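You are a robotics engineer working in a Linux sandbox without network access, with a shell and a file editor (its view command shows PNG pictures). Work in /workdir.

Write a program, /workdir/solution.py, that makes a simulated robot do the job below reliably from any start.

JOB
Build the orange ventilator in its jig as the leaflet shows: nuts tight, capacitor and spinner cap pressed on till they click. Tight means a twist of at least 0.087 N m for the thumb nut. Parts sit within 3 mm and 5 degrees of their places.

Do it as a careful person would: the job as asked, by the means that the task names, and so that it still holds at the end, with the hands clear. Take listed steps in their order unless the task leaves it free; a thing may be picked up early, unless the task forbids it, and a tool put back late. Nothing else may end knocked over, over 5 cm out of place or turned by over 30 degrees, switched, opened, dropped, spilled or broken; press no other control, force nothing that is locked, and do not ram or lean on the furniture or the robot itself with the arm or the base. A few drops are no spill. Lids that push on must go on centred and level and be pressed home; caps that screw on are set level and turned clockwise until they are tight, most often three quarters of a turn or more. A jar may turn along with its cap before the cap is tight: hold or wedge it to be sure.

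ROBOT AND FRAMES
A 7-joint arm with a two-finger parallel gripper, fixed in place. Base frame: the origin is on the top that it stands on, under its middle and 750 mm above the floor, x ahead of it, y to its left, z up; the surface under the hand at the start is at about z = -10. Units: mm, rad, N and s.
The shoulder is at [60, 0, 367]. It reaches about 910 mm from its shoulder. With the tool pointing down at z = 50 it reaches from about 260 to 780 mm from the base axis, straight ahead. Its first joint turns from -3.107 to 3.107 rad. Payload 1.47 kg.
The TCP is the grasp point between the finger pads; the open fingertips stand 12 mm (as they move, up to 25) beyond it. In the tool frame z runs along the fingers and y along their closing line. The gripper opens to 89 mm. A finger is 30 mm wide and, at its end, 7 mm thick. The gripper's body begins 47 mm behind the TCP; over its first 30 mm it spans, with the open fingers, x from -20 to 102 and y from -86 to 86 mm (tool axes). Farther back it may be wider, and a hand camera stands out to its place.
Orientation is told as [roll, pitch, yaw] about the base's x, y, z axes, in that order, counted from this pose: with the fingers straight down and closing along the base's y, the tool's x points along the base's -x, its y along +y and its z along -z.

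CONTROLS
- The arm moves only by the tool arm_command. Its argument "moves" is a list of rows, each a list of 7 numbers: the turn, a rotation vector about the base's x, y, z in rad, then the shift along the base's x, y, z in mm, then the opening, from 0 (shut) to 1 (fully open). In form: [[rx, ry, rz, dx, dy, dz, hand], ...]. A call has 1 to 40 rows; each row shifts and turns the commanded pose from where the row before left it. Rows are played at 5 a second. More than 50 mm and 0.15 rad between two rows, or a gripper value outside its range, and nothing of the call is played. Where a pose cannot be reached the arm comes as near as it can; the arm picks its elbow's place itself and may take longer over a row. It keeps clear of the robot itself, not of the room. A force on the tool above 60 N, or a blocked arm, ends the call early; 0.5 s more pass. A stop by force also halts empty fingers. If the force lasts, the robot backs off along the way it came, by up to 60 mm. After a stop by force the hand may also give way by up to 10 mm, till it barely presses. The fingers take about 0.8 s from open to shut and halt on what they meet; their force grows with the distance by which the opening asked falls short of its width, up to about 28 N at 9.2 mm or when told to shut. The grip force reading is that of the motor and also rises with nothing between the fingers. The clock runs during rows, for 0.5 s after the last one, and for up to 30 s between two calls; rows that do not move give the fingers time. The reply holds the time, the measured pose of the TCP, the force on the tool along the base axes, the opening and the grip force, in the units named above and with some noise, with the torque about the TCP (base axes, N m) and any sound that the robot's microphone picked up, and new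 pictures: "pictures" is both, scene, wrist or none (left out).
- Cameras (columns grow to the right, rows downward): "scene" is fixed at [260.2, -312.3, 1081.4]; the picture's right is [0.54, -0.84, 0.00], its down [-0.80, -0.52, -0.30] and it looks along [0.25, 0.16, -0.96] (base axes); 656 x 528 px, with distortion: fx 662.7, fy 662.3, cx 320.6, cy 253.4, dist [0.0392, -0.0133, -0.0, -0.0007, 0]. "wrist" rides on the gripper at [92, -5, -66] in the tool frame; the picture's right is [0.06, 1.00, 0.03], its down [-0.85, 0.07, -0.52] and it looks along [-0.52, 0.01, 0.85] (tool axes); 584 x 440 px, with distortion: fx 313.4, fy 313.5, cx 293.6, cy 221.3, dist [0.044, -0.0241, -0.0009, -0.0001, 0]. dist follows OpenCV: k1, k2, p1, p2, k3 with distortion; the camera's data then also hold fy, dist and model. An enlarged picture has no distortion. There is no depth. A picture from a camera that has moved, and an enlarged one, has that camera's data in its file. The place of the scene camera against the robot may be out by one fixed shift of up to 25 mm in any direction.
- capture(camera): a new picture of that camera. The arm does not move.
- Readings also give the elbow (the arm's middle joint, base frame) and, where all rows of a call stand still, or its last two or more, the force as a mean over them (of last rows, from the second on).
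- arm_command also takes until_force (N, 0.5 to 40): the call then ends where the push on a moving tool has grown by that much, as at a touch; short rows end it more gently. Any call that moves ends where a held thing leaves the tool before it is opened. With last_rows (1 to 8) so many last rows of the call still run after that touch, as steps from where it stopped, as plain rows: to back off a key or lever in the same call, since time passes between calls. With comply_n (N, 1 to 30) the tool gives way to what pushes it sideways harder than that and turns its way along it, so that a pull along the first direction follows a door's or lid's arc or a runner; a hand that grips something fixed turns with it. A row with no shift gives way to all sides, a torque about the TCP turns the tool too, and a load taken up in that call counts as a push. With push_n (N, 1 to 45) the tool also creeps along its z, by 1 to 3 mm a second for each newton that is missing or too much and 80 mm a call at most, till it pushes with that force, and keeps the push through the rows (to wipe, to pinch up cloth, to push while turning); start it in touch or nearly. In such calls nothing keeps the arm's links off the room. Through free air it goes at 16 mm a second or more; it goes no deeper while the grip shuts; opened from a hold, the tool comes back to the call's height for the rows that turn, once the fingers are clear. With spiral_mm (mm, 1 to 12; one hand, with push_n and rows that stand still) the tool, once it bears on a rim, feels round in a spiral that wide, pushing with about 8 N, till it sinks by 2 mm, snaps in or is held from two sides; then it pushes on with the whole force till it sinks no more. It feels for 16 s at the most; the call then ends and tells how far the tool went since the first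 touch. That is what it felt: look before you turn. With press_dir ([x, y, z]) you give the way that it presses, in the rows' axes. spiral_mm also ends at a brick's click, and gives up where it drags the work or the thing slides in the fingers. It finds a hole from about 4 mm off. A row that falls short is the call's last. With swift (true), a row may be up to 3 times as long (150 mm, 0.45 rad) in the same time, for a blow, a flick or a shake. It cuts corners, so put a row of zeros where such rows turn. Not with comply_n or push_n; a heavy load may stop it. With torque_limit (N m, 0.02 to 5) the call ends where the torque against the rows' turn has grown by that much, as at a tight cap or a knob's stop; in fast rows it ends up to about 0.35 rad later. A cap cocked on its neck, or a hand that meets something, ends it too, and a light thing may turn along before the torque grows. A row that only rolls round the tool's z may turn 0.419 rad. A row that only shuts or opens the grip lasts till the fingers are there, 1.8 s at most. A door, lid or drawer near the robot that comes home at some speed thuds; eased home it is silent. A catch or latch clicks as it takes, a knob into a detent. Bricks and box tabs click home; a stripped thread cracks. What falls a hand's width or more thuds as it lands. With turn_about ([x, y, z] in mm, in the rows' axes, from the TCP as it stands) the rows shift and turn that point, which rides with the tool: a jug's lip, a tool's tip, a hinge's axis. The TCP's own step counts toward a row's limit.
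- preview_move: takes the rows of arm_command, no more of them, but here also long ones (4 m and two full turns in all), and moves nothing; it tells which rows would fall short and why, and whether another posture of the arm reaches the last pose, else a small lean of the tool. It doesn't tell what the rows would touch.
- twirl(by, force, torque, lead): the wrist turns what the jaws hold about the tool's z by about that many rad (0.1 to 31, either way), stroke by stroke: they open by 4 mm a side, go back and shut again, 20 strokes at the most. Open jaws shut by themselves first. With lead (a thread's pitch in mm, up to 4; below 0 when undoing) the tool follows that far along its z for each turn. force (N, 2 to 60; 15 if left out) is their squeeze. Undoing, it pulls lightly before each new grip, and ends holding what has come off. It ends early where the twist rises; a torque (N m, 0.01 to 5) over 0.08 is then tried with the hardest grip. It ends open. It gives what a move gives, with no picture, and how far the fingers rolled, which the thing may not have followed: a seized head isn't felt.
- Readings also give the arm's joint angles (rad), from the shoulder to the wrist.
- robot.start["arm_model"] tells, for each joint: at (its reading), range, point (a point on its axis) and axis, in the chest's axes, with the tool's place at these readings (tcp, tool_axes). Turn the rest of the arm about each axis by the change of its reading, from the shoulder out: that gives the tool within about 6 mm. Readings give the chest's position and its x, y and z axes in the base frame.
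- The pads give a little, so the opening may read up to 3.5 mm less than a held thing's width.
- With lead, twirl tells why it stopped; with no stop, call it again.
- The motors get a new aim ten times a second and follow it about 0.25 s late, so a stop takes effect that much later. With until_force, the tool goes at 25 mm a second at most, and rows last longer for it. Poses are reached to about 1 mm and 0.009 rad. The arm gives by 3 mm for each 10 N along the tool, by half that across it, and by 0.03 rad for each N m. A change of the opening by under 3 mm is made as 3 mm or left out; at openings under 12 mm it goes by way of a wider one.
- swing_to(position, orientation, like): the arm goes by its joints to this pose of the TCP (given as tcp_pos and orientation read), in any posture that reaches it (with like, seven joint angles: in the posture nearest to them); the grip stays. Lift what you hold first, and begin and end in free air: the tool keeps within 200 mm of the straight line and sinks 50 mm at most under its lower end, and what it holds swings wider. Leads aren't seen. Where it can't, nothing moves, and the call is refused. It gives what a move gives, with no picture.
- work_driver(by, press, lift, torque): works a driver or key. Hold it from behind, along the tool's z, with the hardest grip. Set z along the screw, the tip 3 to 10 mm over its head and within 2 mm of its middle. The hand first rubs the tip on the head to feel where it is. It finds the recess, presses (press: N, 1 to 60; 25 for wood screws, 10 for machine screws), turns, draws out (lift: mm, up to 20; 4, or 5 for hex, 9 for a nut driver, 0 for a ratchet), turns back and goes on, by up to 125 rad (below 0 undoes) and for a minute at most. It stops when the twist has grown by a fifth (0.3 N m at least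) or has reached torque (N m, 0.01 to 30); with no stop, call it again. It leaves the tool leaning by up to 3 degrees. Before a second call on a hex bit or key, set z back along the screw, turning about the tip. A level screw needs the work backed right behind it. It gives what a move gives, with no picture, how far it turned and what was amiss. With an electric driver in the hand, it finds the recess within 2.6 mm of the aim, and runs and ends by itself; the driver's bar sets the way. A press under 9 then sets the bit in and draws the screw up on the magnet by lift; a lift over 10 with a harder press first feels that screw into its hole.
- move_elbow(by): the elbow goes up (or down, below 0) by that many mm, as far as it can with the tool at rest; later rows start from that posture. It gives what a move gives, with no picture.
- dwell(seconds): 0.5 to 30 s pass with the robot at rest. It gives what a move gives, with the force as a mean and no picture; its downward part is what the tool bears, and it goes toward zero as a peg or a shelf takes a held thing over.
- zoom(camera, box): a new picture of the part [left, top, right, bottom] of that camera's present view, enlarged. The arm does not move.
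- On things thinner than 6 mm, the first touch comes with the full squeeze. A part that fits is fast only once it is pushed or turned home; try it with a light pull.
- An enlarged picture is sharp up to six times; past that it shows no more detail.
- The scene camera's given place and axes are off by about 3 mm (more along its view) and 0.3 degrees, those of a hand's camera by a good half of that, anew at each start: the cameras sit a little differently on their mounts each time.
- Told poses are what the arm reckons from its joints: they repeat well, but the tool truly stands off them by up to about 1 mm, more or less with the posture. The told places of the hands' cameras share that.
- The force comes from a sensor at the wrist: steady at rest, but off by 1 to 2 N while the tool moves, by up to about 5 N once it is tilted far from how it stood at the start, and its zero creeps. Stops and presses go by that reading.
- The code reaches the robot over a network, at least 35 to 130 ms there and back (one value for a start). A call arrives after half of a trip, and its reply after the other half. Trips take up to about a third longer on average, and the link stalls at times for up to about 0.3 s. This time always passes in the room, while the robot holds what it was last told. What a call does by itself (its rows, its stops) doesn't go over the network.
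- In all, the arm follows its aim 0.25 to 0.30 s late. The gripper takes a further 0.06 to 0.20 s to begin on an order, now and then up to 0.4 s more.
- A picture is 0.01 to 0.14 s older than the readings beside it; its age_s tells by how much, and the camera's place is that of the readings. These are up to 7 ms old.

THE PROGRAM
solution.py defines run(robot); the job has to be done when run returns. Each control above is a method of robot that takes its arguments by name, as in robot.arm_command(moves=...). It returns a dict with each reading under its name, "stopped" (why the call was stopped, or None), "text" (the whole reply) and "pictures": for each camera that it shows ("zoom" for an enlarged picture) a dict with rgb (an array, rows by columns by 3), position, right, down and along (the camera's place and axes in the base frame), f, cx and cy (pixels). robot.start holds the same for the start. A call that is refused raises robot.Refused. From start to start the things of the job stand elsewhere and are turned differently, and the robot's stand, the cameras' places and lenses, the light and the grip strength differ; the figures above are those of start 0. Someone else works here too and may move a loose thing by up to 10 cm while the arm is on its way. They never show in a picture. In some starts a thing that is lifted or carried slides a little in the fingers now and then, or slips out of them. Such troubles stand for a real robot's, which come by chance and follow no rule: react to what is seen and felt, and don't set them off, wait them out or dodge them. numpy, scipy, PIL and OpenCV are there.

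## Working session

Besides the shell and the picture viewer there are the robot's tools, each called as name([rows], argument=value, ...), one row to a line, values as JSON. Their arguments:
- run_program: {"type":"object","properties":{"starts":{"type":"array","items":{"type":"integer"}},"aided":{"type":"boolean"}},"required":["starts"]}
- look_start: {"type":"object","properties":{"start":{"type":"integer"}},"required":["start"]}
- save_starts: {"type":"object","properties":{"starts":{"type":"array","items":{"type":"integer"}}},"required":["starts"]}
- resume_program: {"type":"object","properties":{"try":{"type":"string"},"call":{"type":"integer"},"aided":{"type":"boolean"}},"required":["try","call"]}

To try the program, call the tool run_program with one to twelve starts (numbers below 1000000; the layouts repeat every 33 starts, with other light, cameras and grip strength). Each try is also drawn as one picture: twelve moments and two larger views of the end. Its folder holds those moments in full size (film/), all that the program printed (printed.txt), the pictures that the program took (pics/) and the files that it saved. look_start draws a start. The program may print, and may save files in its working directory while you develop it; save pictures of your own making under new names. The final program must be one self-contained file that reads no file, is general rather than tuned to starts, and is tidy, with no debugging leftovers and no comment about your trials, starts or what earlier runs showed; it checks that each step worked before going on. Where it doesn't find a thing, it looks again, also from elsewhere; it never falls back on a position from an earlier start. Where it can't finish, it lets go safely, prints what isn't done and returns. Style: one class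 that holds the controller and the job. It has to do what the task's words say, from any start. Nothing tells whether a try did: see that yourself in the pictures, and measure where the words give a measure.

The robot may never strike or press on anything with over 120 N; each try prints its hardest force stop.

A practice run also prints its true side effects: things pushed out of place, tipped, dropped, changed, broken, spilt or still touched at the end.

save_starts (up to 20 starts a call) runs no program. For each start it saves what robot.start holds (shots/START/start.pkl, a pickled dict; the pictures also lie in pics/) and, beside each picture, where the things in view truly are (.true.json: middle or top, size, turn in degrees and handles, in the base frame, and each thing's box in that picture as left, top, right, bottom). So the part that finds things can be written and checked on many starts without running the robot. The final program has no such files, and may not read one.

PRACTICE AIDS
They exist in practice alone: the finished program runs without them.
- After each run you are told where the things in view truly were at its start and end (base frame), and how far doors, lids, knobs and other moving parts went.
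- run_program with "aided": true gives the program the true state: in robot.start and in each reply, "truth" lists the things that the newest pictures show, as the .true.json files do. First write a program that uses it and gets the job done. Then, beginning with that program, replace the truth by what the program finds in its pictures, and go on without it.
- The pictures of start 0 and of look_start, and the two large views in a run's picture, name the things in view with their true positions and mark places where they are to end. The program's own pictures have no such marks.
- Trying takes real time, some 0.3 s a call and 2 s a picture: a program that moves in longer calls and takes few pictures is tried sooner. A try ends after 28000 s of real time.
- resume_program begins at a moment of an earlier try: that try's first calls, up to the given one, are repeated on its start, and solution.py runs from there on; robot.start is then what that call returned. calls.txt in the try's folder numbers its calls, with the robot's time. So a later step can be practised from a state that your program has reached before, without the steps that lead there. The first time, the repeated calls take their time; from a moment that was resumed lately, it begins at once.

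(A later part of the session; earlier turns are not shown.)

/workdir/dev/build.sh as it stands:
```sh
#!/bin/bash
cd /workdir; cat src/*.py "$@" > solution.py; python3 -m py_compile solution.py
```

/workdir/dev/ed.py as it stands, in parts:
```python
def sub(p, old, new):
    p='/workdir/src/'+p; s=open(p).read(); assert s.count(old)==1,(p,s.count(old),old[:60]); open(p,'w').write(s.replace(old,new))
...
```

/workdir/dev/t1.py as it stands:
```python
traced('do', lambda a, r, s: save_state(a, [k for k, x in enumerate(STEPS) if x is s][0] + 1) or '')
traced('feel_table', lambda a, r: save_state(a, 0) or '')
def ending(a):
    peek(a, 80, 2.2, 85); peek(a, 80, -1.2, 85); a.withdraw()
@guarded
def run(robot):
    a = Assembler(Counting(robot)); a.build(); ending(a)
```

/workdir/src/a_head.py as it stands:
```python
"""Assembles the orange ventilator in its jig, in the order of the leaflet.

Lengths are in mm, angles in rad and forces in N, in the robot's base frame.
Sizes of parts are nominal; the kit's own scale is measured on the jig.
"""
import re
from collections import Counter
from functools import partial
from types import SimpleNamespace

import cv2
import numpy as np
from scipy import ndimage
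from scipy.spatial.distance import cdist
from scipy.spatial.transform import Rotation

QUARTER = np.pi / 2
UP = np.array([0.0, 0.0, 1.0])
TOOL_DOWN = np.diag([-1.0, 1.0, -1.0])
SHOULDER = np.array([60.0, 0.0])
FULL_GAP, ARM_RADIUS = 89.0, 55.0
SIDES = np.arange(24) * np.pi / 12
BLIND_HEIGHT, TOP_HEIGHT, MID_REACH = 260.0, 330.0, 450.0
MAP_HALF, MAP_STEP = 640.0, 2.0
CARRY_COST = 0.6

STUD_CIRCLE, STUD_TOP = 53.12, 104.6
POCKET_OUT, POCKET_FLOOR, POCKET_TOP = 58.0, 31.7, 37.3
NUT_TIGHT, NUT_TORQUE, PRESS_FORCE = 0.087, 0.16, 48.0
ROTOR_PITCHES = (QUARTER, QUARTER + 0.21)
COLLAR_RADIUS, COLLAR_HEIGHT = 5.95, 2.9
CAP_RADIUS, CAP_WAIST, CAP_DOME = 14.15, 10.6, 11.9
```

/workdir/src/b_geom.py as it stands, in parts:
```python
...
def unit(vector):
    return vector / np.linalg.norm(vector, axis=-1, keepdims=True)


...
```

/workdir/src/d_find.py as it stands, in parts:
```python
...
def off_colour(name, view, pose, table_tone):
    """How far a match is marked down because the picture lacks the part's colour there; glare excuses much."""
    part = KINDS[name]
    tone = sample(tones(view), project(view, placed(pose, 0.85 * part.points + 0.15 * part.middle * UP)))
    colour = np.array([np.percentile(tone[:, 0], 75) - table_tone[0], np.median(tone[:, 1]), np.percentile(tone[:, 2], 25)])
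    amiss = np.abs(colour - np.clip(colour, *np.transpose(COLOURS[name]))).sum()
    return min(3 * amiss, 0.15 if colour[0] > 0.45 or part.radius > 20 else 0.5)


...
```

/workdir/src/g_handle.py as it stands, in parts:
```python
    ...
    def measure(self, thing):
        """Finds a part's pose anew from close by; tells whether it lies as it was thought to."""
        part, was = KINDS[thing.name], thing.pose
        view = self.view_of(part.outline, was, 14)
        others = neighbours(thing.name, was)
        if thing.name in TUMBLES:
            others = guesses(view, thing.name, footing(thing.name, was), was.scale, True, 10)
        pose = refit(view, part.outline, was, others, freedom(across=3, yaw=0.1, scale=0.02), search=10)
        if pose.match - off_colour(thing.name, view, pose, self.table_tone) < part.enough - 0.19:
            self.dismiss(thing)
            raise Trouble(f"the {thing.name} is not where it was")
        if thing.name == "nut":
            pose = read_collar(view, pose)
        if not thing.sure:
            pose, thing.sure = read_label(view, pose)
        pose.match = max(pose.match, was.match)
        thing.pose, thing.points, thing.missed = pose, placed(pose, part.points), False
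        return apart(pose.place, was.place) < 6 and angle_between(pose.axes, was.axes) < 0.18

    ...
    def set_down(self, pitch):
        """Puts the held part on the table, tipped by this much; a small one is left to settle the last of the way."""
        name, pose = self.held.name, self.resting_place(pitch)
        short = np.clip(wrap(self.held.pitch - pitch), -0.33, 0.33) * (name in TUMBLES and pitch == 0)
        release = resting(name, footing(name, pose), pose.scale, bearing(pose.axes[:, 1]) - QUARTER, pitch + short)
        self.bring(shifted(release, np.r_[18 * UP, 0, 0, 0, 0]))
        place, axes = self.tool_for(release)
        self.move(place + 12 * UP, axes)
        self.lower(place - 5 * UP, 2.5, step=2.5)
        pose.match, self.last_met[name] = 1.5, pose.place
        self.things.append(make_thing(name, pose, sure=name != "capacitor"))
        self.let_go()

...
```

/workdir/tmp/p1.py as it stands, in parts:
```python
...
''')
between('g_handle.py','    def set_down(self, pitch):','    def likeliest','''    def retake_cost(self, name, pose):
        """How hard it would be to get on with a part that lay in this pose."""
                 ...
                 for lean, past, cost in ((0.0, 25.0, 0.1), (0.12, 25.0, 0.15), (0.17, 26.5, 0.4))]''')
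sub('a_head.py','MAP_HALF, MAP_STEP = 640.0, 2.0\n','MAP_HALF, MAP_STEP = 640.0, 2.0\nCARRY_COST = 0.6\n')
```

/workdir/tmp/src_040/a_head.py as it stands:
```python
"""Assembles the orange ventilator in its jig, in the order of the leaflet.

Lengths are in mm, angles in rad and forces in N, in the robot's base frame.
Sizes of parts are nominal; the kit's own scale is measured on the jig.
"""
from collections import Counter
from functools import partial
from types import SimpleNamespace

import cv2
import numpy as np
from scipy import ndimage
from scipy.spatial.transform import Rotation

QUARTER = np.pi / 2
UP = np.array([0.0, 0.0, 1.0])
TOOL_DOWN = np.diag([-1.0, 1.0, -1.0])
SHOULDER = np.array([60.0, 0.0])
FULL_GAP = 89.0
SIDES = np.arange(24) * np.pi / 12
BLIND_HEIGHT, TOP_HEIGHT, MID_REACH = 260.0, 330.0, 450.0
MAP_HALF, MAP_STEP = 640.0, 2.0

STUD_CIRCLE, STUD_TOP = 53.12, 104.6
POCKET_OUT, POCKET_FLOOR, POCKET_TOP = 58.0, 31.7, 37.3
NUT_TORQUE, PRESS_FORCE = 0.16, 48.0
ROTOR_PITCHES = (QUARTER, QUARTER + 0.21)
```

```bash
cd /workdir && python3 - <<'E'
exec(open('/workdir/dev/ed.py').read())
sub('d_find.py','''    return min(3 * amiss, 0.15 if colour[0] > 0.45 or part.radius > 20 else 0.5)''','''    glare = colour[0] > (0.1 if unit(view.eye - pose.place)[2] > 0.97 else 0.45)
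    return min(3 * amiss, 0.15 if glare or part.radius > 20 else 0.5)''')
sub('g_handle.py','''        if pose.match - off_colour(thing.name, view, pose, self.table_tone) < part.enough - 0.19:''','''        if pose.match - (was.match < HANDLED) * off_colour(thing.name, view, pose, self.table_tone) < part.enough - 0.19:''')
sub('g_handle.py','self.last_met[name] = 1.5, pose.place','self.last_met[name] = HANDLED, pose.place')
sub('a_head.py','CARRY_COST = 0.6\n','CARRY_COST, HANDLED = 0.6, 1.5\n')
E
sed -n '/^#7[5-9] /,/^#180 /p' runs/049_start17/log.txt | grep -vE "^#|id size" | cut -c1-185
```

```text
  took capacitor off -90 lean 0.25 tips 2.0 pitch -1.5707963267948963 gap 35.3 held [17.57  0.15 17.58]
  f6 check_load capacitor m0.66 at [ 59.39 444.19  24.78] moved [-0.01 -0.01 -0.06] turn [-0.   0.4  0. ] s1.045 true-est [-1.1  0.3  0.3] tilt 90 foot 17.0
  f7 measure capacitor m0.85 at [ 57.98 444.49   6.62] moved [-1.24  0.43  0.  ] turn [-0.   0.   1.1] s1.044 true-est [-0.7  0.7  0.4] tilt 90 foot -2.0
  f8 take capacitor m0.86 at [ 57.93 444.37   6.62] moved [-0.05 -0.12  0.  ] turn [0.  0.  0.5] s1.041 true-est [-0.6  0.8  0.4] tilt 90 foot -2.0
  took capacitor off -90 lean -0.96 tips 1.5 pitch 0.0 gap 35.3 held [ 1.86 -0.6  36.62]
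  !! TROUBLE the capacitor slipped out of the fingers
== STEP 0 capacitor
  f9 measure capacitor m0.91 at [ 94.58 448.5    6.52] moved [-0.27 -0.04  0.  ] turn [-0.  -0.   0.1] s1.040 true-est [-0.5  0.   0.5] tilt 90 foot -2.0
  f10 take capacitor m0.67 at [ 94.22 448.31   6.52] moved [-0.36 -0.2   0.  ] turn [ 0.  -0.  -0.1] s1.041 true-est [-0.1  1.2  0.5] tilt 90 foot -2.0
  took capacitor off -90 lean 0.00 tips 2.0 pitch -1.5707963267948963 gap 35.3 held [12.33 -0.53 18.62]
  f11 check_load capacitor m0.81 at [133.61 511.25  24.17] moved [-0.13 -0.08  0.09] turn [-0.8 -1.   0. ] s1.033 true-est [-0.3  0.8  0.5] tilt 90 foot 16.0
  f12 measure capacitor m0.82 at [134.09 511.43   6.57] moved [-0.09  0.69  0.  ] turn [ 0.  -0.  -0.1] s1.044 true-est [0.1 0.7 0.4] tilt 90 foot -2.0
  f13 take capacitor m0.83 at [134.03 511.35   6.57] moved [-0.06 -0.08  0.  ] turn [ 0.  -0.   0.2] s1.041 true-est [0.2 0.8 0.4] tilt 90 foot -2.0
  took capacitor off -90 lean -0.96 tips 1.5 pitch 0.0 gap 35.3 held [ 1.51 -0.64 36.68]
  f14 check_load capacitor m0.77 at [159.66 504.24  15.2 ] moved [ 2.17 -0.06 -0.29] turn [-0.2 -1.4 -0. ] s1.049 true-est [-3.4  1.7  1. ] tilt 0 foot 16.0
  f15 measure capacitor m0.15 at [146.24 510.7   -1.97] moved [-9.7   6.07  0.  ] turn [ 0.   0.  -0.1] s1.044 true-est [-29.2  68.3   0.2] tilt 0 foot -2.0
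  !! TROUBLE the capacitor is not where it was
== STEP 0 capacitor
  f16 measure capacitor m0.90 at [113.55 585.24  -1.97] moved [-0.04  0.38  0.  ] turn [0.  0.  0.2] s1.043 true-est [-0.6  0.8  0.2] tilt 0 foot -2.0
  f17 take capacitor m0.57 at [113.29 585.3   -1.97] moved [-0.26  0.06  0.  ] turn [ 0.   0.  -0.1] s1.036 true-est [-0.3  0.7  0.3] tilt 0 foot -2.0
  took capacitor off -90 lean -0.25 tips 2.0 pitch -0.0 gap 35.3 held [-7.95  0.05 28.9 ]
  !! TROUBLE the capacitor slipped out of the fingers
== STEP 0 capacitor
  f18 measure capacitor m0.88 at [112.63 464.3    6.52] moved [-0.15 -0.23  0.  ] turn [-0.  -0.  -0.3] s1.039 true-est [-0.8  1.1  0.5] tilt 90 foot -2.0
  f19 take capacitor m0.75 at [112.37 463.84   6.52] moved [-0.25 -0.46  0.  ] turn [-0.  -0.  -0.2] s1.040 true-est [-0.6  1.5  0.5] tilt 90 foot -2.0
  took capacitor off 90 lean 0.00 tips 2.0 pitch -1.5707963267948968 gap 35.3 held [-12.71  -0.37  18.41]
  f20 check_load capacitor m0.78 at [  8.02 508.32  25.32] moved [0.07 0.05 0.44] turn [ 0.1  1.5 -0. ] s1.039 true-est [-0.6 -0.1  1.1] tilt 90 foot 17.0
  f21 measure capacitor m0.83 at [  7.79 507.19   6.56] moved [ 0.47 -0.55  0.  ] turn [0.  0.  0.1] s1.044 true-est [-0.5 -0.   0.4] tilt 90 foot -2.0
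  f22 take capacitor m0.83 at [  7.53 507.04   6.56] moved [-0.26 -0.15  0.  ] turn [0.  0.  0.1] s1.043 true-est [-0.2  1.1  0.4] tilt 90 foot -2.0
  took capacitor off -90 lean -0.96 tips 1.5 pitch 0.0 gap 35.3 held [ 1.91 -0.52 36.65]
  f23 check_load capacitor m0.75 at [ 39.44 504.38  15.8 ] moved [ 0.61 -0.36 -0.28] turn [-0.2 -0.3  0. ] s1.042 true-est [-0.4  0.5  0.5] tilt 0 foot 16.0
  f24 measure capacitor m0.83 at [ 36.89 504.98  -1.97] moved [-1.05  0.42  0.  ] turn [0.  0.  0.3] s1.037 true-est [0.1 0.  0.3] tilt 0 foot -2.0
  f25 measure capacitor m0.84 at [ 37.27 504.85  -1.97] moved [ 0.37 -0.13  0.  ] turn [0.  0.  0.1] s1.039 true-est [-0.3  0.2  0.3] tilt 0 foot -2.0
  f26 take capacitor m0.59 at [ 37.39 504.55  -1.97] moved [ 0.13 -0.3   0.  ] turn [ 0.   0.  -0.9] s1.029 true-est [-0.4  1.4  0.4] tilt 0 foot -2.0
  took capacitor off -90 lean 0.00 tips 10.0 pitch None gap 35.3 held [-5.93 -0.45 35.95]
  f27 check_load capacitor m0.69 at [451.75 233.8   51.96] moved [-0.02 -0.39 -3.38] turn [-1.4 -0.   0. ] s1.030 true-est [0.3 0.9 0.5] tilt 0 foot 53.0
  f28 sight_seat  m0.62 at [451.86 292.62  -1.97] moved [-0.22 -2.21  0.  ] turn [0. 0. 0.] s1.034 
  put capacitor foot 33.5 (home 33.4) aside [0.5  1.47]
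== state 1 at call 253

== STEP 1 bush
  f29 measure bush m0.82 at [514.48  52.48  -1.97] moved [-0.32  0.61  0.  ] turn [ 0.  0. -0.] s1.037 true-est [0.5 0.5 0.2] tilt 0 foot -2.0
  f30 take bush m0.76 at [514.29  53.24  -1.97] moved [-0.19  0.76  0.  ] turn [ 0.  0. -0.] s1.039 true-est [0.7 0.8 0.2] tilt 0 foot -2.0
  took bush off -90 lean 0.00 tips 6.0 pitch None gap 21.7 held [-0.74 -0.18 31.27]
  f31 check_load bush m0.67 at [451.79 292.05  42.98] moved [-0.1  -0.46 -0.36] turn [0.  0.1 0. ] s1.037 true-est [0.2 0.9 0.3] tilt 0 foot 43.0
  f32 sight_seat  m0.55 at [452.44 295.21  -1.97] moved [0.57 2.6  0.  ] turn [0. 0. 0.] s1.034 
  put bush foot 20.5 (home 21.2) aside [ 0.66 -0.26]
== state 2 at call 274

== STEP 2 stator
  f33 measure stator m0.71 at [293.15 289.97  -1.97] moved [-0.02  0.78  0.  ] turn [0. 0. 0.] s1.025 true-est [-0.2  0.   0.5] tilt 0 foot -2.0
  f34 take stator m0.54 at [292.98 290.16  -1.97] moved [-0.17  0.2   0.  ] turn [ 0.  0. -0.] s1.033 true-est [-1.  -0.2  0.4] tilt 0 foot -2.0
  took stator off -45 lean 0.00 tips 28.6 pitch None gap 73.1 held [ 0.01  0.11 46.97]
  f35 check_load stator m0.61 at [451.2  294.86  71.04] moved [-0.5  -0.12  0.51] turn [-0.   0.5  0. ] s1.029 true-est [-0.4  1.2  0.4] tilt 0 foot 71.0
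  f36 sight_seat  m0.48 at [453.34 295.02  -1.97] moved [ 0.9 -0.2  0. ] turn [0. 0. 0.] s1.034 
  put stator foot 28.6 (home 28.3) aside [0.59 0.55]
== state 3 at call 296

== STEP 3 rotor
  f37 measure rotor m0.88 at [271.44 128.23  -1.97] moved [-0.32 -0.1   0.  ] turn [0. 0. 0.] s1.034 true-est [0.6 0.8 0.6] tilt 0 foot -2.0
  f38 take rotor m0.72 at [270.69 128.61  -1.97] moved [-0.74  0.38  0.  ] turn [0. 0. 0.] s1.036 true-est [0.3 0.4 0.5] tilt 0 foot -2.0
  took rotor off -60 lean 0.00 tips 58.0 pitch None gap 9.4 held [-0.2  -0.3  85.27]
  f39 check_load rotor m0.77 at [453.35 294.78  81.47] moved [0.06 0.07 0.14] turn [ 0.  -0.1 -0. ] s1.036 true-est [0.7 0.3 0. ] tilt 0 foot 82.0
  f40 sight_seat  m0.63 at [453.5  296.18  -1.97] moved [0.16 1.17 0.  ] turn [0. 0. 0.] s1.034 
  put rotor foot 22.7 (home 22.9) aside [-0.05  0.99]
== state 4 at call 322

== STEP 4 spacer
  f41 measure spacer m0.89 at [553.91 204.42  -1.97] moved [-0.15  0.5   0.  ] turn [ 0.  0. -0.] s1.039 true-est [0.1 0.6 0.1] tilt 0 foot -2.0
  f42 take spacer m0.72 at [554.01 204.46  -1.97] moved [0.1  0.04 0.  ] turn [ 0.  0. -0.] s1.034 true-est [-0.   0.5  0.1] tilt 0 foot -2.0
  took spacer off -60 lean 0.00 tips 2.5 pitch None gap 17.1 held [ 0.09 -0.22 28.27]
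  f43 check_load spacer m0.69 at [453.78 296.28 163.03] moved [ 0.22 -0.3  -0.01] turn [ 0. -0. -0.] s1.033 true-est [0.2 0.7 1.1] tilt 0 foot 164.0
  f44 sight_seat  m0.90 at [453.58 296.32  21.72] moved [0.08 0.13 0.  ] turn [0. 0. 0.] s1.034 
  put spacer foot 70.3 (home 57.4) aside [-0.4   0.26]
== state 5 at call 344

== STEP 5 bush
  f45 measure bush m0.83 at [395.31  94.93  -1.97] moved [-0.07  0.3   0.  ] turn [ 0.  0. -0.] s1.037 true-est [0.7 1.1 0.2] tilt 0 foot -2.0
  f46 take bush m0.79 at [394.9   95.22  -1.97] moved [-0.42  0.29  0.  ] turn [ 0.  0. -0.] s1.042 true-est [1.1 0.8 0.2] tilt 0 foot -2.0
  took bush off -75 lean 0.00 tips 6.0 pitch None gap 21.3 held [-0.35 -0.03 31.07]
  f47 check_load bush m0.75 at [453.44 295.77 163.26] moved [-0.09  0.11  0.13] turn [ 0. -0.  0.] s1.039 true-est [0.5 1.2 1. ] tilt 0 foot 164.0
  f48 sight_seat  m0.94 at [453.33 296.27  21.72] moved [-0.25 -0.05  0.  ] turn [0. 0. 0.] s1.034 
  put bush foot 69.0 (home 69.2) aside [ 0.13 -0.07]
== state 6 at call 367

== STEP 6 front shell
  f49 measure front shell m0.88 at [322.92 399.6   -1.97] moved [0.16 0.   0.  ] turn [0.  0.  0.1] s1.031 true-est [0.1 0.4 0. ] tilt 0 foot -2.0
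  f50 take front shell m0.65 at [322.91 399.47  -1.97] moved [-0.01 -0.13  0.  ] turn [ 0.   0.  -8.6] s1.034 true-est [ 0.1  0.5 -0. ] tilt 0 foot -2.0
  took front shell off -45 lean 0.00 tips 33.8 pitch None gap 29.0 held [-0.23 -0.11 60.07]
  f51 check_load front shell m0.76 at [453.03 296.47 163.98] moved [-0.36  0.   -0.05] turn [-0.   0.4  8.9] s1.032 true-est [0.8 0.5 0.1] tilt 0 foot 164.0
  f52 check_load front shell m0.74 at [453.57 296.34 163.09] moved [ 0.06 -0.04 -0.49] turn [-0.  -0.   0.1] s1.033 true-est [0.3 0.7 0.9] tilt 0 foot 164.0
  f53 sight_seat  m0.74 at [453.36 295.49  -1.97] moved [ 0.03 -0.78  0.  ] turn [0.  0.  0.7] s1.034 
  f54 check_load front shell m0.72 at [453.18 295.44  50.01] moved [-0.36  0.15  1.03] turn [0.  0.4 0.3] s1.031 true-est [0.6 0.6 0.1] tilt 0 foot 50.0
  put front shell foot 50.3 (home 50.4) aside [-0.19 -0.04]
== state 7 at call 394

== STEP 7 grommet
  f55 measure grommet m0.89 at [611.   226.25  -1.97] moved [0.05 0.22 0.  ] turn [ 0.  0. -0.] s1.037 true-est [0.  0.7 0.1] tilt 0 foot -2.0
  f56 take grommet m0.65 at [611.04 226.32  -1.97] moved [0.04 0.07 0.  ] turn [ 0.  0. -0.] s1.035 true-est [-0.   0.7  0.2] tilt 0 foot -2.0
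  took grommet off -75 lean 0.00 tips 1.5 pitch None gap 13.6 held [-0.5   0.02 27.37]
  f57 check_load grommet m0.80 at [492.24 256.95 125.19] moved [-0.02 -0.04  0.35] turn [ 0. -0.  0.] s1.025 true-est [-0.3  1.   0. ] tilt 0 foot 125.0
  f58 sight_seat  m0.75 at [453.09 295.43  -1.97] moved [-0.27 -0.05  0.  ] turn [0. 0. 0.] s1.034 
  put grommet foot 83.5 (home 82.6) aside [0.47 0.23]
== state 8 at call 416

== STEP 8 grommet
  f59 measure grommet m0.89 at [339.85 179.86  -1.97] moved [ 0.13  0.58 -0.  ] turn [ 0.  0. -0.] s1.035 true-est [0.2 0.1 0.2] tilt 0 foot -2.0
  f60 take grommet m0.70 at [339.61 179.86  -1.97] moved [-0.24  0.    0.  ] turn [ 0.  0. -0.] s1.037 true-est [0.4 0.1 0.1] tilt 0 foot -2.0
  took grommet off -75 lean 0.00 tips 1.5 pitch None gap 14.3 held [-0.63  0.02 26.97]
  f61 check_load grommet m0.65 at [492.19 334.82 125.15] moved [ 0.11 -0.22 -0.08] turn [ 0. -0. -0.] s1.022 true-est [-0.2  1.2  1.1] tilt 0 foot 126.0
  f62 sight_seat  m0.54 at [453.18 295.23  -1.97] moved [ 0.09 -0.2   0.  ] turn [0. 0. 0.] s1.034 
  put grommet foot 83.3 (home 82.6) aside [0.04 0.46]
== state 9 at call 440

== STEP 9 grommet
  f63 measure grommet m0.89 at [602.9  166.71  -1.97] moved [-0.37  0.33 -0.  ] turn [ 0.  0. -0.] s1.036 true-est [0.1 0.3 0.2] tilt 0 foot -2.0
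  f64 take grommet m0.64 at [603.33 166.77  -1.97] moved [0.43 0.06 0.  ] turn [0. 0. 0.] s1.034 true-est [-0.3  1.2  0.2] tilt 0 foot -2.0
  took grommet off -105 lean 0.00 tips 1.5 pitch None gap 13.6 held [ 1.13 -0.25 26.87]
  f65 check_load grommet m0.68 at [413.85 333.8  124.42] moved [-0.02  0.04  0.69] turn [-0.   0.1 -0. ] s1.029 true-est [ 0.1  0.2 -0.2] tilt 0 foot 125.0
  f66 sight_seat  m0.75 at [452.97 295.51  -1.97] moved [-0.21  0.28  0.  ] turn [0. 0. 0.] s1.034 
  put grommet foot 83.6 (home 82.6) aside [0.5  0.46]
== state 10 at call 463

== STEP 10 grommet
  f67 measure grommet m0.89 at [692.48 124.92  -1.97] moved [0.17 0.03 0.  ] turn [ 0.  0. -0.] s1.035 true-est [0.5 1.1 0.2] tilt 0 foot -2.0
  f68 take grommet m0.70 at [692.17 124.93  -1.97] moved [-0.31  0.01  0.  ] turn [ 0.  0. -0.] s1.036 true-est [0.8 0.1 0.2] tilt 0 foot -2.0
  took grommet off -75 lean 0.00 tips 1.5 pitch None gap 14.0 held [-0.24 -0.27 27.37]
  f69 check_load grommet m0.72 at [414.66 256.1  124.97] moved [-0.04 -0.18 -0.06] turn [ 0. -0.  0.] s1.028 true-est [0.3 0.9 0.2] tilt 0 foot 125.0
  f70 sight_seat  m0.82 at [453.   295.49  -1.97] moved [ 0.03 -0.02  0.  ] turn [0. 0. 0.] s1.034 
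  put grommet foot 83.4 (home 82.6) aside [0.24 0.48]
== state 11 at call 488

== STEP 11 nut
  f71 measure nut m0.90 at [630.82 144.77  -1.97] moved [0.37 0.07 0.  ] turn [0. 0. 0.] s1.032 true-est [0.2 0.2 0.7] tilt 0 foot -2.0
  f72 read_collar nut m0.74 at [628.91 144.45  10.57] moved [-1.92 -0.32  0.  ] turn [0. 0. 0.] s1.053 true-est [2.1 0.5 0.8] tilt 0 foot -2.0
  f73 take nut m0.59 at [630.43 144.11  -1.97] moved [-0.39 -0.67  0.  ] turn [ 0.  0. -0.] s1.039 true-est [0.6 0.9 0.7] tilt 0 foot -2.0
  took nut off -75 lean 0.00 tips 3.5 pitch None gap 17.5 held [-0.28 -0.12 28.87]
  f74 check_load nut m0.72 at [492.86 257.8  125.2 ] moved [-0.06  0.09  0.06] turn [ 0. -0.  0.] s1.031 true-est [0.1 0.2 0.5] tilt 0 foot 125.0
  f75 sight_seat  m0.79 at [453.   295.52  -1.97] moved [-0.    0.03  0.  ] turn [0. 0. 0.] s1.034 
  put nut foot 98.0 (home 98.2) aside [-0.28  0.19]
== state 12 at call 511

== STEP 12 nut
  f76 measure nut m0.74 at [165.34 302.81  -1.97] moved [0.11 0.04 0.  ] turn [ 0.  0. -0.] s1.029 true-est [-0.3  0.2  0.7] tilt 0 foot -2.0
  f77 read_collar nut m0.63 at [164.67 301.09  10.54] moved [-0.67 -1.72  0.  ] turn [0. 0. 0.] s1.055 true-est [0.3 1.9 0.9] tilt 0 foot -2.0
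  f78 take nut m0.66 at [165.01 302.7   -1.97] moved [-0.33 -0.11  0.  ] turn [ 0.  0. -0.] s1.036 true-est [-0.   1.3  0.7] tilt 0 foot -2.0
  took nut off -15 lean 0.00 tips 3.5 pitch None gap 17.5 held [ 0.04  0.14 29.17]
  f79 check_load nut m0.62 at [491.63 335.32 124.  ] moved [-0.02  0.13 -0.53] turn [ 0. -0.  0.] s1.042 true-est [0.4 0.7 0.7] tilt 0 foot 125.0
  f80 sight_seat  m0.64 at [452.59 294.36  -1.97] moved [-0.41 -1.16  0.  ] turn [0. 0. 0.] s1.034 
  put nut foot 97.3 (home 98.2) aside [ 0.16 -0.19]
== state 13 at call 536

== STEP 13 nut
  f81 measure nut m0.79 at [505.47 130.06  -1.97] moved [-0.15  0.09  0.  ] turn [0. 0. 0.] s1.035 true-est [0.5 0.9 0.7] tilt 0 foot -2.0
  f82 read_collar nut m0.66 at [503.61 129.76  10.61] moved [-1.86 -0.3   0.  ] turn [0. 0. 0.] s1.055 true-est [2.4 1.2 0.8] tilt 0 foot -2.0
  f83 take nut m0.60 at [505.85 129.7   -1.97] moved [ 0.38 -0.36  0.  ] turn [ 0.  0. -0.] s1.037 true-est [0.1 0.3 0.7] tilt 0 foot -2.0
  took nut off -75 lean 0.00 tips 3.5 pitch None gap 16.4 held [-0.08 -0.36 29.57]
  f84 check_load nut m0.63 at [413.76 332.5  125.07] moved [ 0.25 -0.32 -0.26] turn [ 0. -0.  0.] s1.038 true-est [0.2 0.5 0.6] tilt 0 foot 126.0
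  f85 sight_seat  m0.79 at [453.31 294.49  -1.97] moved [0.72 0.14 0.  ] turn [0. 0. 0.] s1.034 
  put nut foot 97.6 (home 98.2) aside [-0.07 -0.13]
== state 14 at call 559

== STEP 14 nut
  f86 measure nut m0.84 at [439.02 149.35  -1.97] moved [0.03 0.18 0.  ] turn [0. 0. 0.] s1.034 true-est [-0.   0.6  0.7] tilt 0 foot -2.0
  f87 read_collar nut m0.75 at [437.29 148.56  10.6 ] moved [-1.73 -0.79  0.  ] turn [0. 0. 0.] s1.057 true-est [1.7 1.4 0.8] tilt 0 foot -2.0
  f88 take nut m0.61 at [439.17 148.82  -1.97] moved [ 0.15 -0.53  0.  ] turn [ 0.  0. -0.] s1.036 true-est [0.8 0.2 0.7] tilt 0 foot -2.0
  took nut off -60 lean 0.00 tips 3.5 pitch None gap 16.8 held [-0.1   0.   28.67]
  f89 check_load nut m0.70 at [414.91 255.19 124.14] moved [ 0.02  0.19 -0.3 ] turn [-0.  0. -0.] s1.031 true-est [0.1 0.8 0.6] tilt 0 foot 125.0
  f90 sight_seat  m0.79 at [453.55 294.82  -1.97] moved [0.24 0.32 0.  ] turn [0. 0. 0.] s1.034 
  f91 check_load nut m0.64 at [415.56 255.59 103.85] moved [-0.01 -0.1   0.51] turn [ 0. -0.  0.] s1.034 true-est [ 0.5  0.4 -0.1] tilt 1 foot 104.0
  put nut foot 98.1 (home 98.2) aside [-0.57 -0.51]
== state 15 at call 588

== STEP 15 impeller
  f92 measure cap m0.96 at [445.25 436.53  -1.97] moved [ 0.08 -0.03  0.  ] turn [ 0.  0. -0.] s1.038 
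  f93 take cap m0.74 at [445.65 436.67  -1.97] moved [0.4  0.14 0.  ] turn [ 0.  0. -0.] s1.038 
  took cap off -90 lean 0.00 tips 2.5 pitch None gap 29.0 held [ 0.15 -0.13 28.07]
  f94 check_load cap m0.68 at [166.42 500.43  15.89] moved [ 0.04 -0.07 -0.44] turn [ 0.  -0.1 -0. ] s1.038 
  f95 measure impeller m0.84 at [657.85 349.48  -1.97] moved [-0.1   0.38  0.  ] turn [ 0.   0.  -0.2] s1.038 true-est [ 4.1 -5.5  0.2] tilt 0 foot -2.0
  f96 take impeller m0.79 at [658.34 349.53  -1.97] moved [0.49 0.04 0.  ] turn [ 0.   0.  -0.7] s1.040 true-est [ 3.7 -5.5  0.2] tilt 0 foot -2.0
  took impeller off -37 lean -0.65 tips 10.0 pitch None gap 42.7 held [-19.23   0.02  34.71]
  f97 check_load impeller m0.63 at [453.84 294.9  163.16] moved [-0.46 -0.02 -0.68] turn [-0.6  0.1 -0.5] s1.039 true-est [ 3.1 -6.   1.1] tilt 0 foot 164.0
  f98 sight_seat  m0.17 at [451.78 292.3   21.72] moved [-1.77 -2.52  0.  ] turn [0. 0. 0.] s1.034 
  f99 check_load impeller m0.69 at [453.07 294.71 112.56] moved [ 0.16 -0.42  0.05] turn [-0.7  0.2  0.1] s1.040 true-est [ 2.9 -5.8  0.7] tilt 1 foot 113.0
  put impeller foot 110.7 (home 111.4) aside [-0.48 -0.1 ]
== state 16 at call 636

== STEP 16 cap
  f100 measure cap m0.92 at [166.44 501.5   -1.97] moved [0.5  0.85 0.  ] turn [ 0.  0. -0.] s1.038 
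  f101 take cap m0.69 at [165.74 501.59  -1.97] moved [-0.7  0.1  0. ] turn [0. 0. 0.] s1.037 
  took cap off -45 lean 0.00 tips 2.5 pitch None gap 29.0 held [ 0.15  0.26 27.77]
  f102 check_load cap m0.75 at [453.1  294.89 163.35] moved [-0.11  0.35  0.02] turn [ 0.1 -0.2 -0. ] s1.032 
  f103 sight_seat  m0.56 at [452.19 295.47 113.26] moved [-1.36  0.65  0.  ] turn [0. 0. 0.] s1.034 
  put cap foot 133.7 (home 134.0) aside [0.71 0.93]
== state 17 at call 708

  peek f104
  peek f105
```

```bash
cd /workdir && dev/build.sh dev/harness.py dev/t1.py && df -h /workdir | tail -1
```

```text
/dev/vda        252G  5.6G   76G   7% /
```

run_program(starts=[0,36,37,39,40,42,43,44,46,47], aided=true)

```text
start 0: the program ran to its end; ended at 1561 s after 620 calls; force stops 0; side effects: none; picture: runs/050_start0/film.png
truly, at the start (base frame, mm): bronze bush middle [294.0, 6.0, -3.0], turned 50.0 degrees; bronze bush middle [681.0, -26.0, -3.0], turned 5.0 degrees; wound stator middle [475.0, 120.0, 8.0], turned 86.0 degrees; motor rotor middle [261.0, -202.0, 50.0], turned -95.0 degrees; nylon spacer middle [652.0, -394.0, -4.0], turned 11.0 degrees; front shell middle [354.0, 224.0, 13.0], turned -21.0 degrees; black grommet middle [579.0, -163.0, -5.0], turned -67.0 degrees; black grommet middle [545.0, -299.0, -5.0], turned -1.0 degrees; black grommet middle [354.0, 6.0, -5.0], turned 175.0 degrees; black grommet middle [722.0, -329.0, -5.0], turned -127.0 degrees; fan impeller middle [719.0, -179.0, 1.0], turned 163.0 degrees; thumb nut middle [532.0, -201.0, -4.0], turned 122.0 degrees; thumb nut middle [426.0, 39.0, -4.0], turned 177.0 degrees; thumb nut middle [644.0, -461.0, -4.0], turned -41.0 degrees; thumb nut middle [388.0, -72.0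, -4.0], turned 114.0 degrees; run capacitor middle [396.0, -21.0, -1.0], turned -69.0 degrees
truly, at the end (base frame, mm): front shell middle [518.0, -92.0, 64.0], turned -129.0 degrees; black grommet middle [570.0, -86.0, 79.0], turned -15.0 degrees; black grommet middle [464.0, -98.0, 79.0], turned 152.0 degrees; fan impeller middle [518.0, -86.0, 113.0], turned 142.0 degrees; thumb nut middle [464.0, -98.0, 90.0], turned -47.0 degrees; thumb nut middle [511.0, -39.0, 90.0], turned -179.0 degrees; thumb nut middle [570.0, -86.0, 90.0], turned -14.0 degrees; run capacitor middle [481.0, -138.0, 35.0], turned 141.0 degrees; spinner cap middle [518.0, -92.0, 135.0], turned 83.0 degrees; rear shell middle [511.0, -100.0, 48.0], turned -38.0 degrees; leaflet middle [701.0, 137.0, 118.0], turned -39.0 degrees; ring choke middle [753.0, -363.0, -3.0], turned -90.0 degrees; cooling fan middle [867.0, -236.0, 3.0], turned -11.0 degrees
Trying again: the fingers did not close on the front shell.
The ventilator is built.

start 36: the program ran to its end; ended at 1486 s after 582 calls; force stops 0; side effects: none; picture: runs/050_start36/film.png
truly, at the start (base frame, mm): bronze bush middle [428.0, -226.0, 3.0], turned -41.0 degrees; bronze bush middle [594.0, -240.0, 3.0], turned 41.0 degrees; wound stator middle [261.0, 201.0, 14.0], turned 70.0 degrees; motor rotor middle [359.0, -5.0, 56.0], turned 95.0 degrees; nylon spacer middle [571.0, -341.0, 2.0], turned -157.0 degrees; front shell middle [475.0, 61.0, 20.0], turned 42.0 degrees; black grommet middle [277.0, -147.0, 1.0], turned 93.0 degrees; black grommet middle [643.0, -243.0, 1.0], turned -59.0 degrees; black grommet middle [632.0, -325.0, 1.0], turned 20.0 degrees; black grommet middle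 [519.0, -240.0, 1.0], turned 29.0 degrees; fan impeller middle [732.0, -184.0, 7.0], turned -49.0 degrees; thumb nut middle [432.0, -307.0, 3.0], turned 157.0 degrees; thumb nut middle [380.0, -162.0, 3.0], turned -173.0 degrees; thumb nut middle [224.0, -32.0, 3.0], turned 177.0 degrees; thumb nut middle [546.0, -417.0, 3.0], turned -92.0 degrees; run capacitor middle [335.0, -214.0, 5.0], turned -6.0 degrees
truly, at the end (base frame, mm): front shell middle [525.0, -105.0, 70.0], turned -42.0 degrees; black grommet middle [471.0, -107.0, 85.0], turned 169.0 degrees; black grommet middle [578.0, -101.0, 85.0], turned -56.0 degrees; fan impeller middle [519.0, -108.0, 119.0], turned -99.0 degrees; thumb nut middle [578.0, -101.0, 96.0], turned 50.0 degrees; thumb nut middle [471.0, -107.0, 96.0], turned 44.0 degrees; thumb nut middle [521.0, -51.0, 96.0], turned 71.0 degrees; run capacitor middle [486.0, -148.0, 41.0], turned -42.0 degrees; spinner cap middle [525.0, -105.0, 141.0], turned 144.0 degrees; rear shell middle [517.0, -112.0, 54.0], turned -42.0 degrees; leaflet middle [763.0, 81.0, 132.0], turned -40.0 degrees; ring choke middle [796.0, -345.0, 4.0], turned 17.0 degrees
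Trying again: the stator slipped out of the fingers.
The ventilator is built.

start 37: the program ran to its end; ended at 1361 s after 534 calls; force stops 0; side effects: none; picture: runs/050_start37/film.png
truly, at the start (base frame, mm): bronze bush middle [494.0, -399.0, 5.0], turned -58.0 degrees; bronze bush middle [646.0, -57.0, 5.0], turned 44.0 degrees; wound stator middle [248.0, -138.0, 17.0], turned -108.0 degrees; motor rotor middle [344.0, -38.0, 60.0], turned -165.0 degrees; nylon spacer middle [430.0, -353.0, 4.0], turned 174.0 degrees; front shell middle [445.0, 68.0, 22.0], turned -52.0 degrees; black grommet middle [444.0, -219.0, 3.0], turned 121.0 degrees; black grommet middle [545.0, 34.0, 3.0], turned -43.0 degrees; black grommet middle [425.0, 161.0, 3.0], turned 170.0 degrees; black grommet middle [611.0, -370.0, 3.0], turned 26.0 degrees; fan impeller middle [687.0, -202.0, 9.0], turned -50.0 degrees; thumb nut middle [387.0, -51.0, 5.0], turned -90.0 degrees; thumb nut middle [589.0, -285.0, 5.0], turned 28.0 degrees; thumb nut middle [297.0, -187.0, 5.0], turned -165.0 degrees; thumb nut middle [561.0, -305.0, 5.0], turned 158.0 degrees; run capacitor middle [598.0, -35.0, 7.0], turned 82.0 degrees
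truly, at the end (base frame, mm): wound stator middle [483.0, -118.0, 47.0], turned -32.0 degrees; front shell middle [484.0, -118.0, 75.0], turned -134.0 degrees; black grommet middle [428.0, -118.0, 90.0], turned -179.0 degrees; black grommet middle [538.0, -116.0, 90.0], turned -41.0 degrees; fan impeller middle [477.0, -120.0, 125.0], turned -103.0 degrees; thumb nut middle [428.0, -118.0, 101.0], turned 54.0 degrees; thumb nut middle [538.0, -117.0, 101.0], turned -123.0 degrees; thumb nut middle [482.0, -62.0, 101.0], turned 59.0 degrees; run capacitor middle [441.0, -161.0, 45.0], turned 135.0 degrees; spinner cap middle [483.0, -118.0, 148.0], turned 82.0 degrees; rear shell middle [475.0, -125.0, 59.0], turned -44.0 degrees; leaflet middle [688.0, 97.0, 130.0], turned -42.0 degrees; ring choke middle [723.0, -373.0, 5.0], turned -76.0 degrees
The ventilator is built.

start 39: the program ran to its end; ended at 1806 s after 750 calls; force stops 0; side effects: none; picture: runs/050_start39/film.png
truly, at the start (base frame, mm): bronze bush middle [600.0, -344.0, 3.0], turned -135.0 degrees; bronze bush middle [449.0, 97.0, 3.0], turned 0.0 degrees; wound stator middle [266.0, -12.0, 14.0], turned 58.0 degrees; motor rotor middle [343.0, -63.0, 55.0], turned 10.0 degrees; nylon spacer middle [341.0, 122.0, 2.0], turned 57.0 degrees; front shell middle [494.0, -22.0, 19.0], turned -34.0 degrees; black grommet middle [568.0, -62.0, 1.0], turned -55.0 degrees; black grommet middle [447.0, -285.0, 1.0], turned 19.0 degrees; black grommet middle [628.0, -59.0, 1.0], turned 66.0 degrees; black grommet middle [420.0, -67.0, 1.0], turned -121.0 degrees; fan impeller middle [672.0, -220.0, 7.0], turned -28.0 degrees; thumb nut middle [608.0, -523.0, 2.0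], turned -150.0 degrees; thumb nut middle [537.0, -421.0, 2.0], turned 92.0 degrees; thumb nut middle [427.0, -438.0, 2.0], turned 170.0 degrees; thumb nut middle [696.0, -405.0, 2.0], turned 45.0 degrees; run capacitor middle [354.0, -254.0, 5.0], turned -38.0 degrees
truly, at the end (base frame, mm): wound stator middle [516.0, -171.0, 42.0], turned 61.0 degrees; front shell middle [516.0, -172.0, 69.0], turned -42.0 degrees; black grommet middle [518.0, -224.0, 84.0], turned 36.0 degrees; black grommet middle [463.0, -173.0, 84.0], turned 10.0 degrees; fan impeller middle [512.0, -177.0, 117.0], turned -71.0 degrees; thumb nut middle [513.0, -119.0, 95.0], turned -10.0 degrees; thumb nut middle [568.0, -169.0, 94.0], turned -33.0 degrees; run capacitor middle [477.0, -214.0, 40.0], turned 138.0 degrees; spinner cap middle [516.0, -171.0, 139.0], turned 57.0 degrees; rear shell middle [509.0, -179.0, 54.0], turned -42.0 degrees; leaflet middle [713.0, 47.0, 136.0], turned -42.0 degrees
Trying again: the bush slipped out of the fingers.
Trying again: the grommet slipped out of the fingers.
Trying again: the nut slipped out of the fingers.
The ventilator is built.

start 40: the program ran to its end; ended at 1504 s after 635 calls; force stops 0; side effects: none; picture: runs/050_start40/film.png
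truly, at the start (base frame, mm): bronze bush middle [559.0, -302.0, 4.0], turned -61.0 degrees; bronze bush middle [671.0, -438.0, 4.0], turned -146.0 degrees; wound stator middle [480.0, 111.0, 16.0], turned 174.0 degrees; motor rotor middle [290.0, 84.0, 60.0], turned -67.0 degrees; nylon spacer middle [466.0, -325.0, 3.0], turned -40.0 degrees; front shell middle [417.0, 241.0, 22.0], turned -55.0 degrees; black grommet middle [340.0, -41.0, 2.0], turned 130.0 degrees; black grommet middle [166.0, -51.0, 2.0], turned -158.0 degrees; black grommet middle [372.0, -59.0, 2.0], turned 3.0 degrees; black grommet middle [251.0, -207.0, 2.0], turned 140.0 degrees; fan impeller middle [664.0, -191.0, 8.0], turned -57.0 degrees; thumb nut middle [571.0, -476.0, 4.0], turned -50.0 degrees; thumb nut middle [305.0, -241.0, 4.0], turned 138.0 degrees; thumb nut middle [416.0, 26.0, 4.0], turned -120.0 degrees; thumb nut middle [233.0, -86.0, 4.0], turned -119.0 degrees; run capacitor middle [394.0, -220.0, 6.0], turned 170.0 degrees
truly, at the end (base frame, mm): front shell middle [495.0, -95.0, 74.0], turned -138.0 degrees; black grommet middle [492.0, -151.0, 90.0], turned 64.0 degrees; fan impeller middle [489.0, -92.0, 126.0], turned -153.0 degrees; thumb nut middle [492.0, -151.0, 101.0], turned 50.0 degrees; run capacitor middle [449.0, -135.0, 44.0], turned 132.0 degrees; spinner cap middle [495.0, -95.0, 149.0], turned -46.0 degrees; rear shell middle [487.0, -102.0, 58.0], turned -48.0 degrees; leaflet middle [710.0, 99.0, 125.0], turned -48.0 degrees
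Trying again: the fingers did not close on the bush.
The ventilator is built.

start 42: the program ran to its end; ended at 1619 s after 599 calls; force stops 0; side effects: none; picture: runs/050_start42/film.png
truly, at the start (base frame, mm): bronze bush middle [357.0, -142.0, -2.0], turned 43.0 degrees; bronze bush middle [414.0, -279.0, -2.0], turned 53.0 degrees; wound stator middle [415.0, -20.0, 10.0], turned 120.0 degrees; motor rotor middle [262.0, 37.0, 51.0], turned 71.0 degrees; nylon spacer middle [443.0, -333.0, -3.0], turned 61.0 degrees; front shell middle [480.0, 86.0, 15.0], turned -41.0 degrees; black grommet middle [391.0, -187.0, -4.0], turned -66.0 degrees; black grommet middle [575.0, -90.0, -4.0], turned 71.0 degrees; black grommet middle [351.0, -108.0, -4.0], turned -121.0 degrees; black grommet middle [412.0, -226.0, -4.0], turned -133.0 degrees; fan impeller middle [712.0, -279.0, 2.0], turned -37.0 degrees; thumb nut middle [284.0, -161.0, -2.0], turned 152.0 degrees; thumb nut middle [348.0, -347.0, -2.0], turned 44.0 degrees; thumb nut middle [641.0, -433.0, -2.0], turned 67.0 degrees; thumb nut middle [507.0, -421.0, -2.0], turned -21.0 degrees; run capacitor middle [598.0, -29.0, 0.0], turned 73.0 degrees
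truly, at the end (base frame, mm): wound stator middle [486.0, -119.0, 38.0], turned 129.0 degrees; front shell middle [486.0, -119.0, 65.0], turned -51.0 degrees; black grommet middle [480.0, -172.0, 80.0], turned -10.0 degrees; fan impeller middle [486.0, -125.0, 114.0], turned -36.0 degrees; thumb nut middle [480.0, -171.0, 91.0], turned 143.0 degrees; run capacitor middle [441.0, -155.0, 36.0], turned 129.0 degrees; spinner cap middle [486.0, -119.0, 136.0], turned -134.0 degrees; rear shell middle [478.0, -125.0, 49.0], turned -51.0 degrees; leaflet middle [716.0, 63.0, 123.0], turned -52.0 degrees; ring choke middle [689.0, -445.0, -1.0], turned -23.0 degrees
Trying again: the capacitor slipped out of the fingers.
Trying again: the bush is not where it was.
The ventilator is built.

start 43: the program ran to its end; ended at 1714 s after 674 calls; force stops 0; side effects: none; picture: runs/050_start43/film.png
truly, at the start (base frame, mm): bronze bush middle [579.0, 360.0, -2.0], turned 135.0 degrees; bronze bush middle [484.0, -39.0, -2.0], turned 112.0 degrees; wound stator middle [567.0, 169.0, 9.0], turned -119.0 degrees; motor rotor middle [379.0, 300.0, 50.0], turned 32.0 degrees; nylon spacer middle [390.0, 23.0, -3.0], turned -7.0 degrees; front shell middle [670.0, 118.0, 14.0], turned -134.0 degrees; black grommet middle [366.0, 105.0, -4.0], turned 34.0 degrees; black grommet middle [175.0, -169.0, -4.0], turned -67.0 degrees; black grommet middle [779.0, 244.0, -4.0], turned 46.0 degrees; black grommet middle [589.0, 12.0, -4.0], turned 139.0 degrees; fan impeller middle [361.0, -122.0, 2.0], turned -150.0 degrees; thumb nut middle [273.0, -44.0, -2.0], turned -116.0 degrees; thumb nut middle [398.0, 203.0, -2.0], turned 77.0 degrees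; thumb nut middle [339.0, 13.0, -2.0], turned -51.0 degrees; thumb nut middle [513.0, 295.0, -2.0], turned -149.0 degrees; run capacitor middle [542.0, -43.0, 0.0], turned -83.0 degrees
truly, at the end (base frame, mm): wound stator middle [470.0, 80.0, 37.0], turned -180.0 degrees; front shell middle [470.0, 80.0, 63.0], turned -132.0 degrees; black grommet middle [522.0, 83.0, 78.0], turned -80.0 degrees; black grommet middle [474.0, 28.0, 78.0], turned 81.0 degrees; fan impeller middle [464.0, 82.0, 111.0], turned -147.0 degrees; thumb nut middle [522.0, 83.0, 88.0], turned 8.0 degrees; thumb nut middle [418.0, 77.0, 88.0], turned 0.0 degrees; thumb nut middle [473.0, 28.0, 88.0], turned -65.0 degrees; run capacitor middle [428.0, 118.0, 35.0], turned -132.0 degrees; spinner cap middle [470.0, 80.0, 132.0], turned -115.0 degrees; rear shell middle [463.0, 87.0, 48.0], turned -132.0 degrees; leaflet middle [689.0, -116.0, 135.0], turned -132.0 degrees
Trying again: the stator slipped out of the fingers.
Trying again: the nut is not where it was.
Trying again: the nut slipped out of the fingers.
The ventilator is built.

start 44: the program ran to its end; ended at 1483 s after 585 calls; force stops 0; side effects: none; picture: runs/050_start44/film.png
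truly, at the start (base frame, mm): bronze bush middle [571.0, -291.0, 3.0], turned -59.0 degrees; bronze bush middle [366.0, -204.0, 3.0], turned 73.0 degrees; wound stator middle [352.0, 60.0, 14.0], turned -94.0 degrees; motor rotor middle [401.0, 259.0, 17.0], turned -46.0 degrees; nylon spacer middle [579.0, 23.0, 2.0], turned 76.0 degrees; front shell middle [469.0, 114.0, 19.0], turned -47.0 degrees; black grommet middle [567.0, -187.0, 1.0], turned -108.0 degrees; black grommet middle [473.0, -164.0, 1.0], turned -136.0 degrees; black grommet middle [628.0, -247.0, 1.0], turned 110.0 degrees; black grommet middle [410.0, -267.0, 1.0], turned -104.0 degrees; fan impeller middle [645.0, -114.0, 7.0], turned 147.0 degrees; thumb nut middle [409.0, 198.0, 2.0], turned 82.0 degrees; thumb nut middle [446.0, -419.0, 2.0], turned -67.0 degrees; thumb nut middle [191.0, -46.0, 2.0], turned 147.0 degrees; thumb nut middle [405.0, -210.0, 2.0], turned -126.0 degrees; run capacitor middle [208.0, 108.0, 5.0], turned 134.0 degrees
truly, at the end (base frame, mm): wound stator middle [477.0, -45.0, 43.0], turned -59.0 degrees; front shell middle [477.0, -46.0, 70.0], turned -134.0 degrees; black grommet middle [478.0, -99.0, 85.0], turned -76.0 degrees; fan impeller middle [478.0, -52.0, 119.0], turned -27.0 degrees; thumb nut middle [478.0, -99.0, 96.0], turned -49.0 degrees; run capacitor middle [436.0, -88.0, 41.0], turned 135.0 degrees; spinner cap middle [477.0, -46.0, 141.0], turned -150.0 degrees; rear shell middle [470.0, -53.0, 54.0], turned -44.0 degrees; leaflet middle [679.0, 167.0, 137.0], turned -43.0 degrees; ring choke middle [736.0, -307.0, 3.0], turned -90.0 degrees
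The ventilator is built.

start 46: the program ran to its end; ended at 1569 s after 684 calls; force stops 0; side effects: none; picture: runs/050_start46/film.png
truly, at the start (base frame, mm): bronze bush middle [616.0, -34.0, -2.0], turned 122.0 degrees; bronze bush middle [508.0, -475.0, -2.0], turned -14.0 degrees; wound stator middle [534.0, 25.0, 10.0], turned -68.0 degrees; motor rotor middle [328.0, -149.0, 53.0], turned -135.0 degrees; nylon spacer middle [364.0, -93.0, -3.0], turned 69.0 degrees; front shell middle [451.0, -61.0, 15.0], turned -48.0 degrees; black grommet middle [555.0, -273.0, -4.0], turned -70.0 degrees; black grommet middle [651.0, -148.0, -4.0], turned -78.0 degrees; black grommet middle [634.0, -202.0, -4.0], turned -107.0 degrees; black grommet middle [483.0, -244.0, -4.0], turned -79.0 degrees; fan impeller middle [740.0, -315.0, 2.0], turned 141.0 degrees; thumb nut middle [371.0, 112.0, -2.0], turned 40.0 degrees; thumb nut middle [452.0, -333.0, -2.0], turned -87.0 degrees; thumb nut middle [589.0, -336.0, -2.0], turned -157.0 degrees; thumb nut middle [397.0, -230.0, -2.0], turned 158.0 degrees; run capacitor middle [624.0, -501.0, 0.0], turned 133.0 degrees
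truly, at the end (base frame, mm): wound stator middle [543.0, -167.0, 39.0], turned -26.0 degrees; front shell middle [544.0, -167.0, 67.0], turned -138.0 degrees; black grommet middle [489.0, -164.0, 82.0], turned -123.0 degrees; black grommet middle [598.0, -170.0, 82.0], turned -49.0 degrees; fan impeller middle [546.0, -161.0, 117.0], turned 128.0 degrees; thumb nut middle [547.0, -113.0, 93.0], turned -43.0 degrees; thumb nut middle [489.0, -164.0, 93.0], turned 145.0 degrees; run capacitor middle [499.0, -207.0, 37.0], turned -48.0 degrees; spinner cap middle [544.0, -167.0, 139.0], turned -159.0 degrees; rear shell middle [536.0, -174.0, 51.0], turned -48.0 degrees; leaflet middle [763.0, 29.0, 132.0], turned -48.0 degrees; ring choke middle [740.0, -457.0, -1.0], turned -92.0 degrees
Trying again: the fingers did not close on the capacitor.
The ventilator is built.

start 47: the program ran to its end; ended at 1511 s after 597 calls; force stops 0; side effects: none; picture: runs/050_start47/film.png
truly, at the start (base frame, mm): bronze bush middle [565.0, 430.0, 5.0], turned -134.0 degrees; bronze bush middle [497.0, 430.0, 5.0], turned -178.0 degrees; wound stator middle [418.0, 379.0, 17.0], turned -171.0 degrees; motor rotor middle [431.0, 93.0, 60.0], turned -64.0 degrees; nylon spacer middle [215.0, 175.0, 4.0], turned 151.0 degrees; front shell middle [397.0, 231.0, 22.0], turned -5.0 degrees; black grommet middle [292.0, 466.0, 3.0], turned -44.0 degrees; black grommet middle [580.0, 399.0, 3.0], turned 53.0 degrees; black grommet middle [756.0, -5.0, 3.0], turned -20.0 degrees; black grommet middle [512.0, 136.0, 3.0], turned -168.0 degrees; fan impeller middle [743.0, 316.0, 9.0], turned 1.0 degrees; thumb nut middle [512.0, 104.0, 4.0], turned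 157.0 degrees; thumb nut middle [772.0, 74.0, 4.0], turned -35.0 degrees; thumb nut middle [408.0, 46.0, 4.0], turned 51.0 degrees; thumb nut middle [867.0, 132.0, 4.0], turned -145.0 degrees; run capacitor middle [282.0, 103.0, 7.0], turned -133.0 degrees
truly, at the end (base frame, mm): wound stator middle [533.0, 264.0, 46.0], turned -130.0 degrees; front shell middle [533.0, 264.0, 74.0], turned -94.0 degrees; black grommet middle [568.0, 223.0, 89.0], turned -97.0 degrees; fan impeller middle [539.0, 261.0, 124.0], turned 26.0 degrees; thumb nut middle [491.0, 228.0, 100.0], turned 52.0 degrees; thumb nut middle [568.0, 223.0, 100.0], turned -151.0 degrees; run capacitor middle [528.0, 205.0, 44.0], turned 175.0 degrees; spinner cap middle [533.0, 264.0, 147.0], turned 103.0 degrees; rear shell middle [532.0, 254.0, 58.0], turned -4.0 degrees; leaflet middle [556.0, 557.0, 132.0], turned -5.0 degrees; ring choke middle [872.0, 209.0, 5.0], turned 18.0 degrees
The ventilator is built.
```

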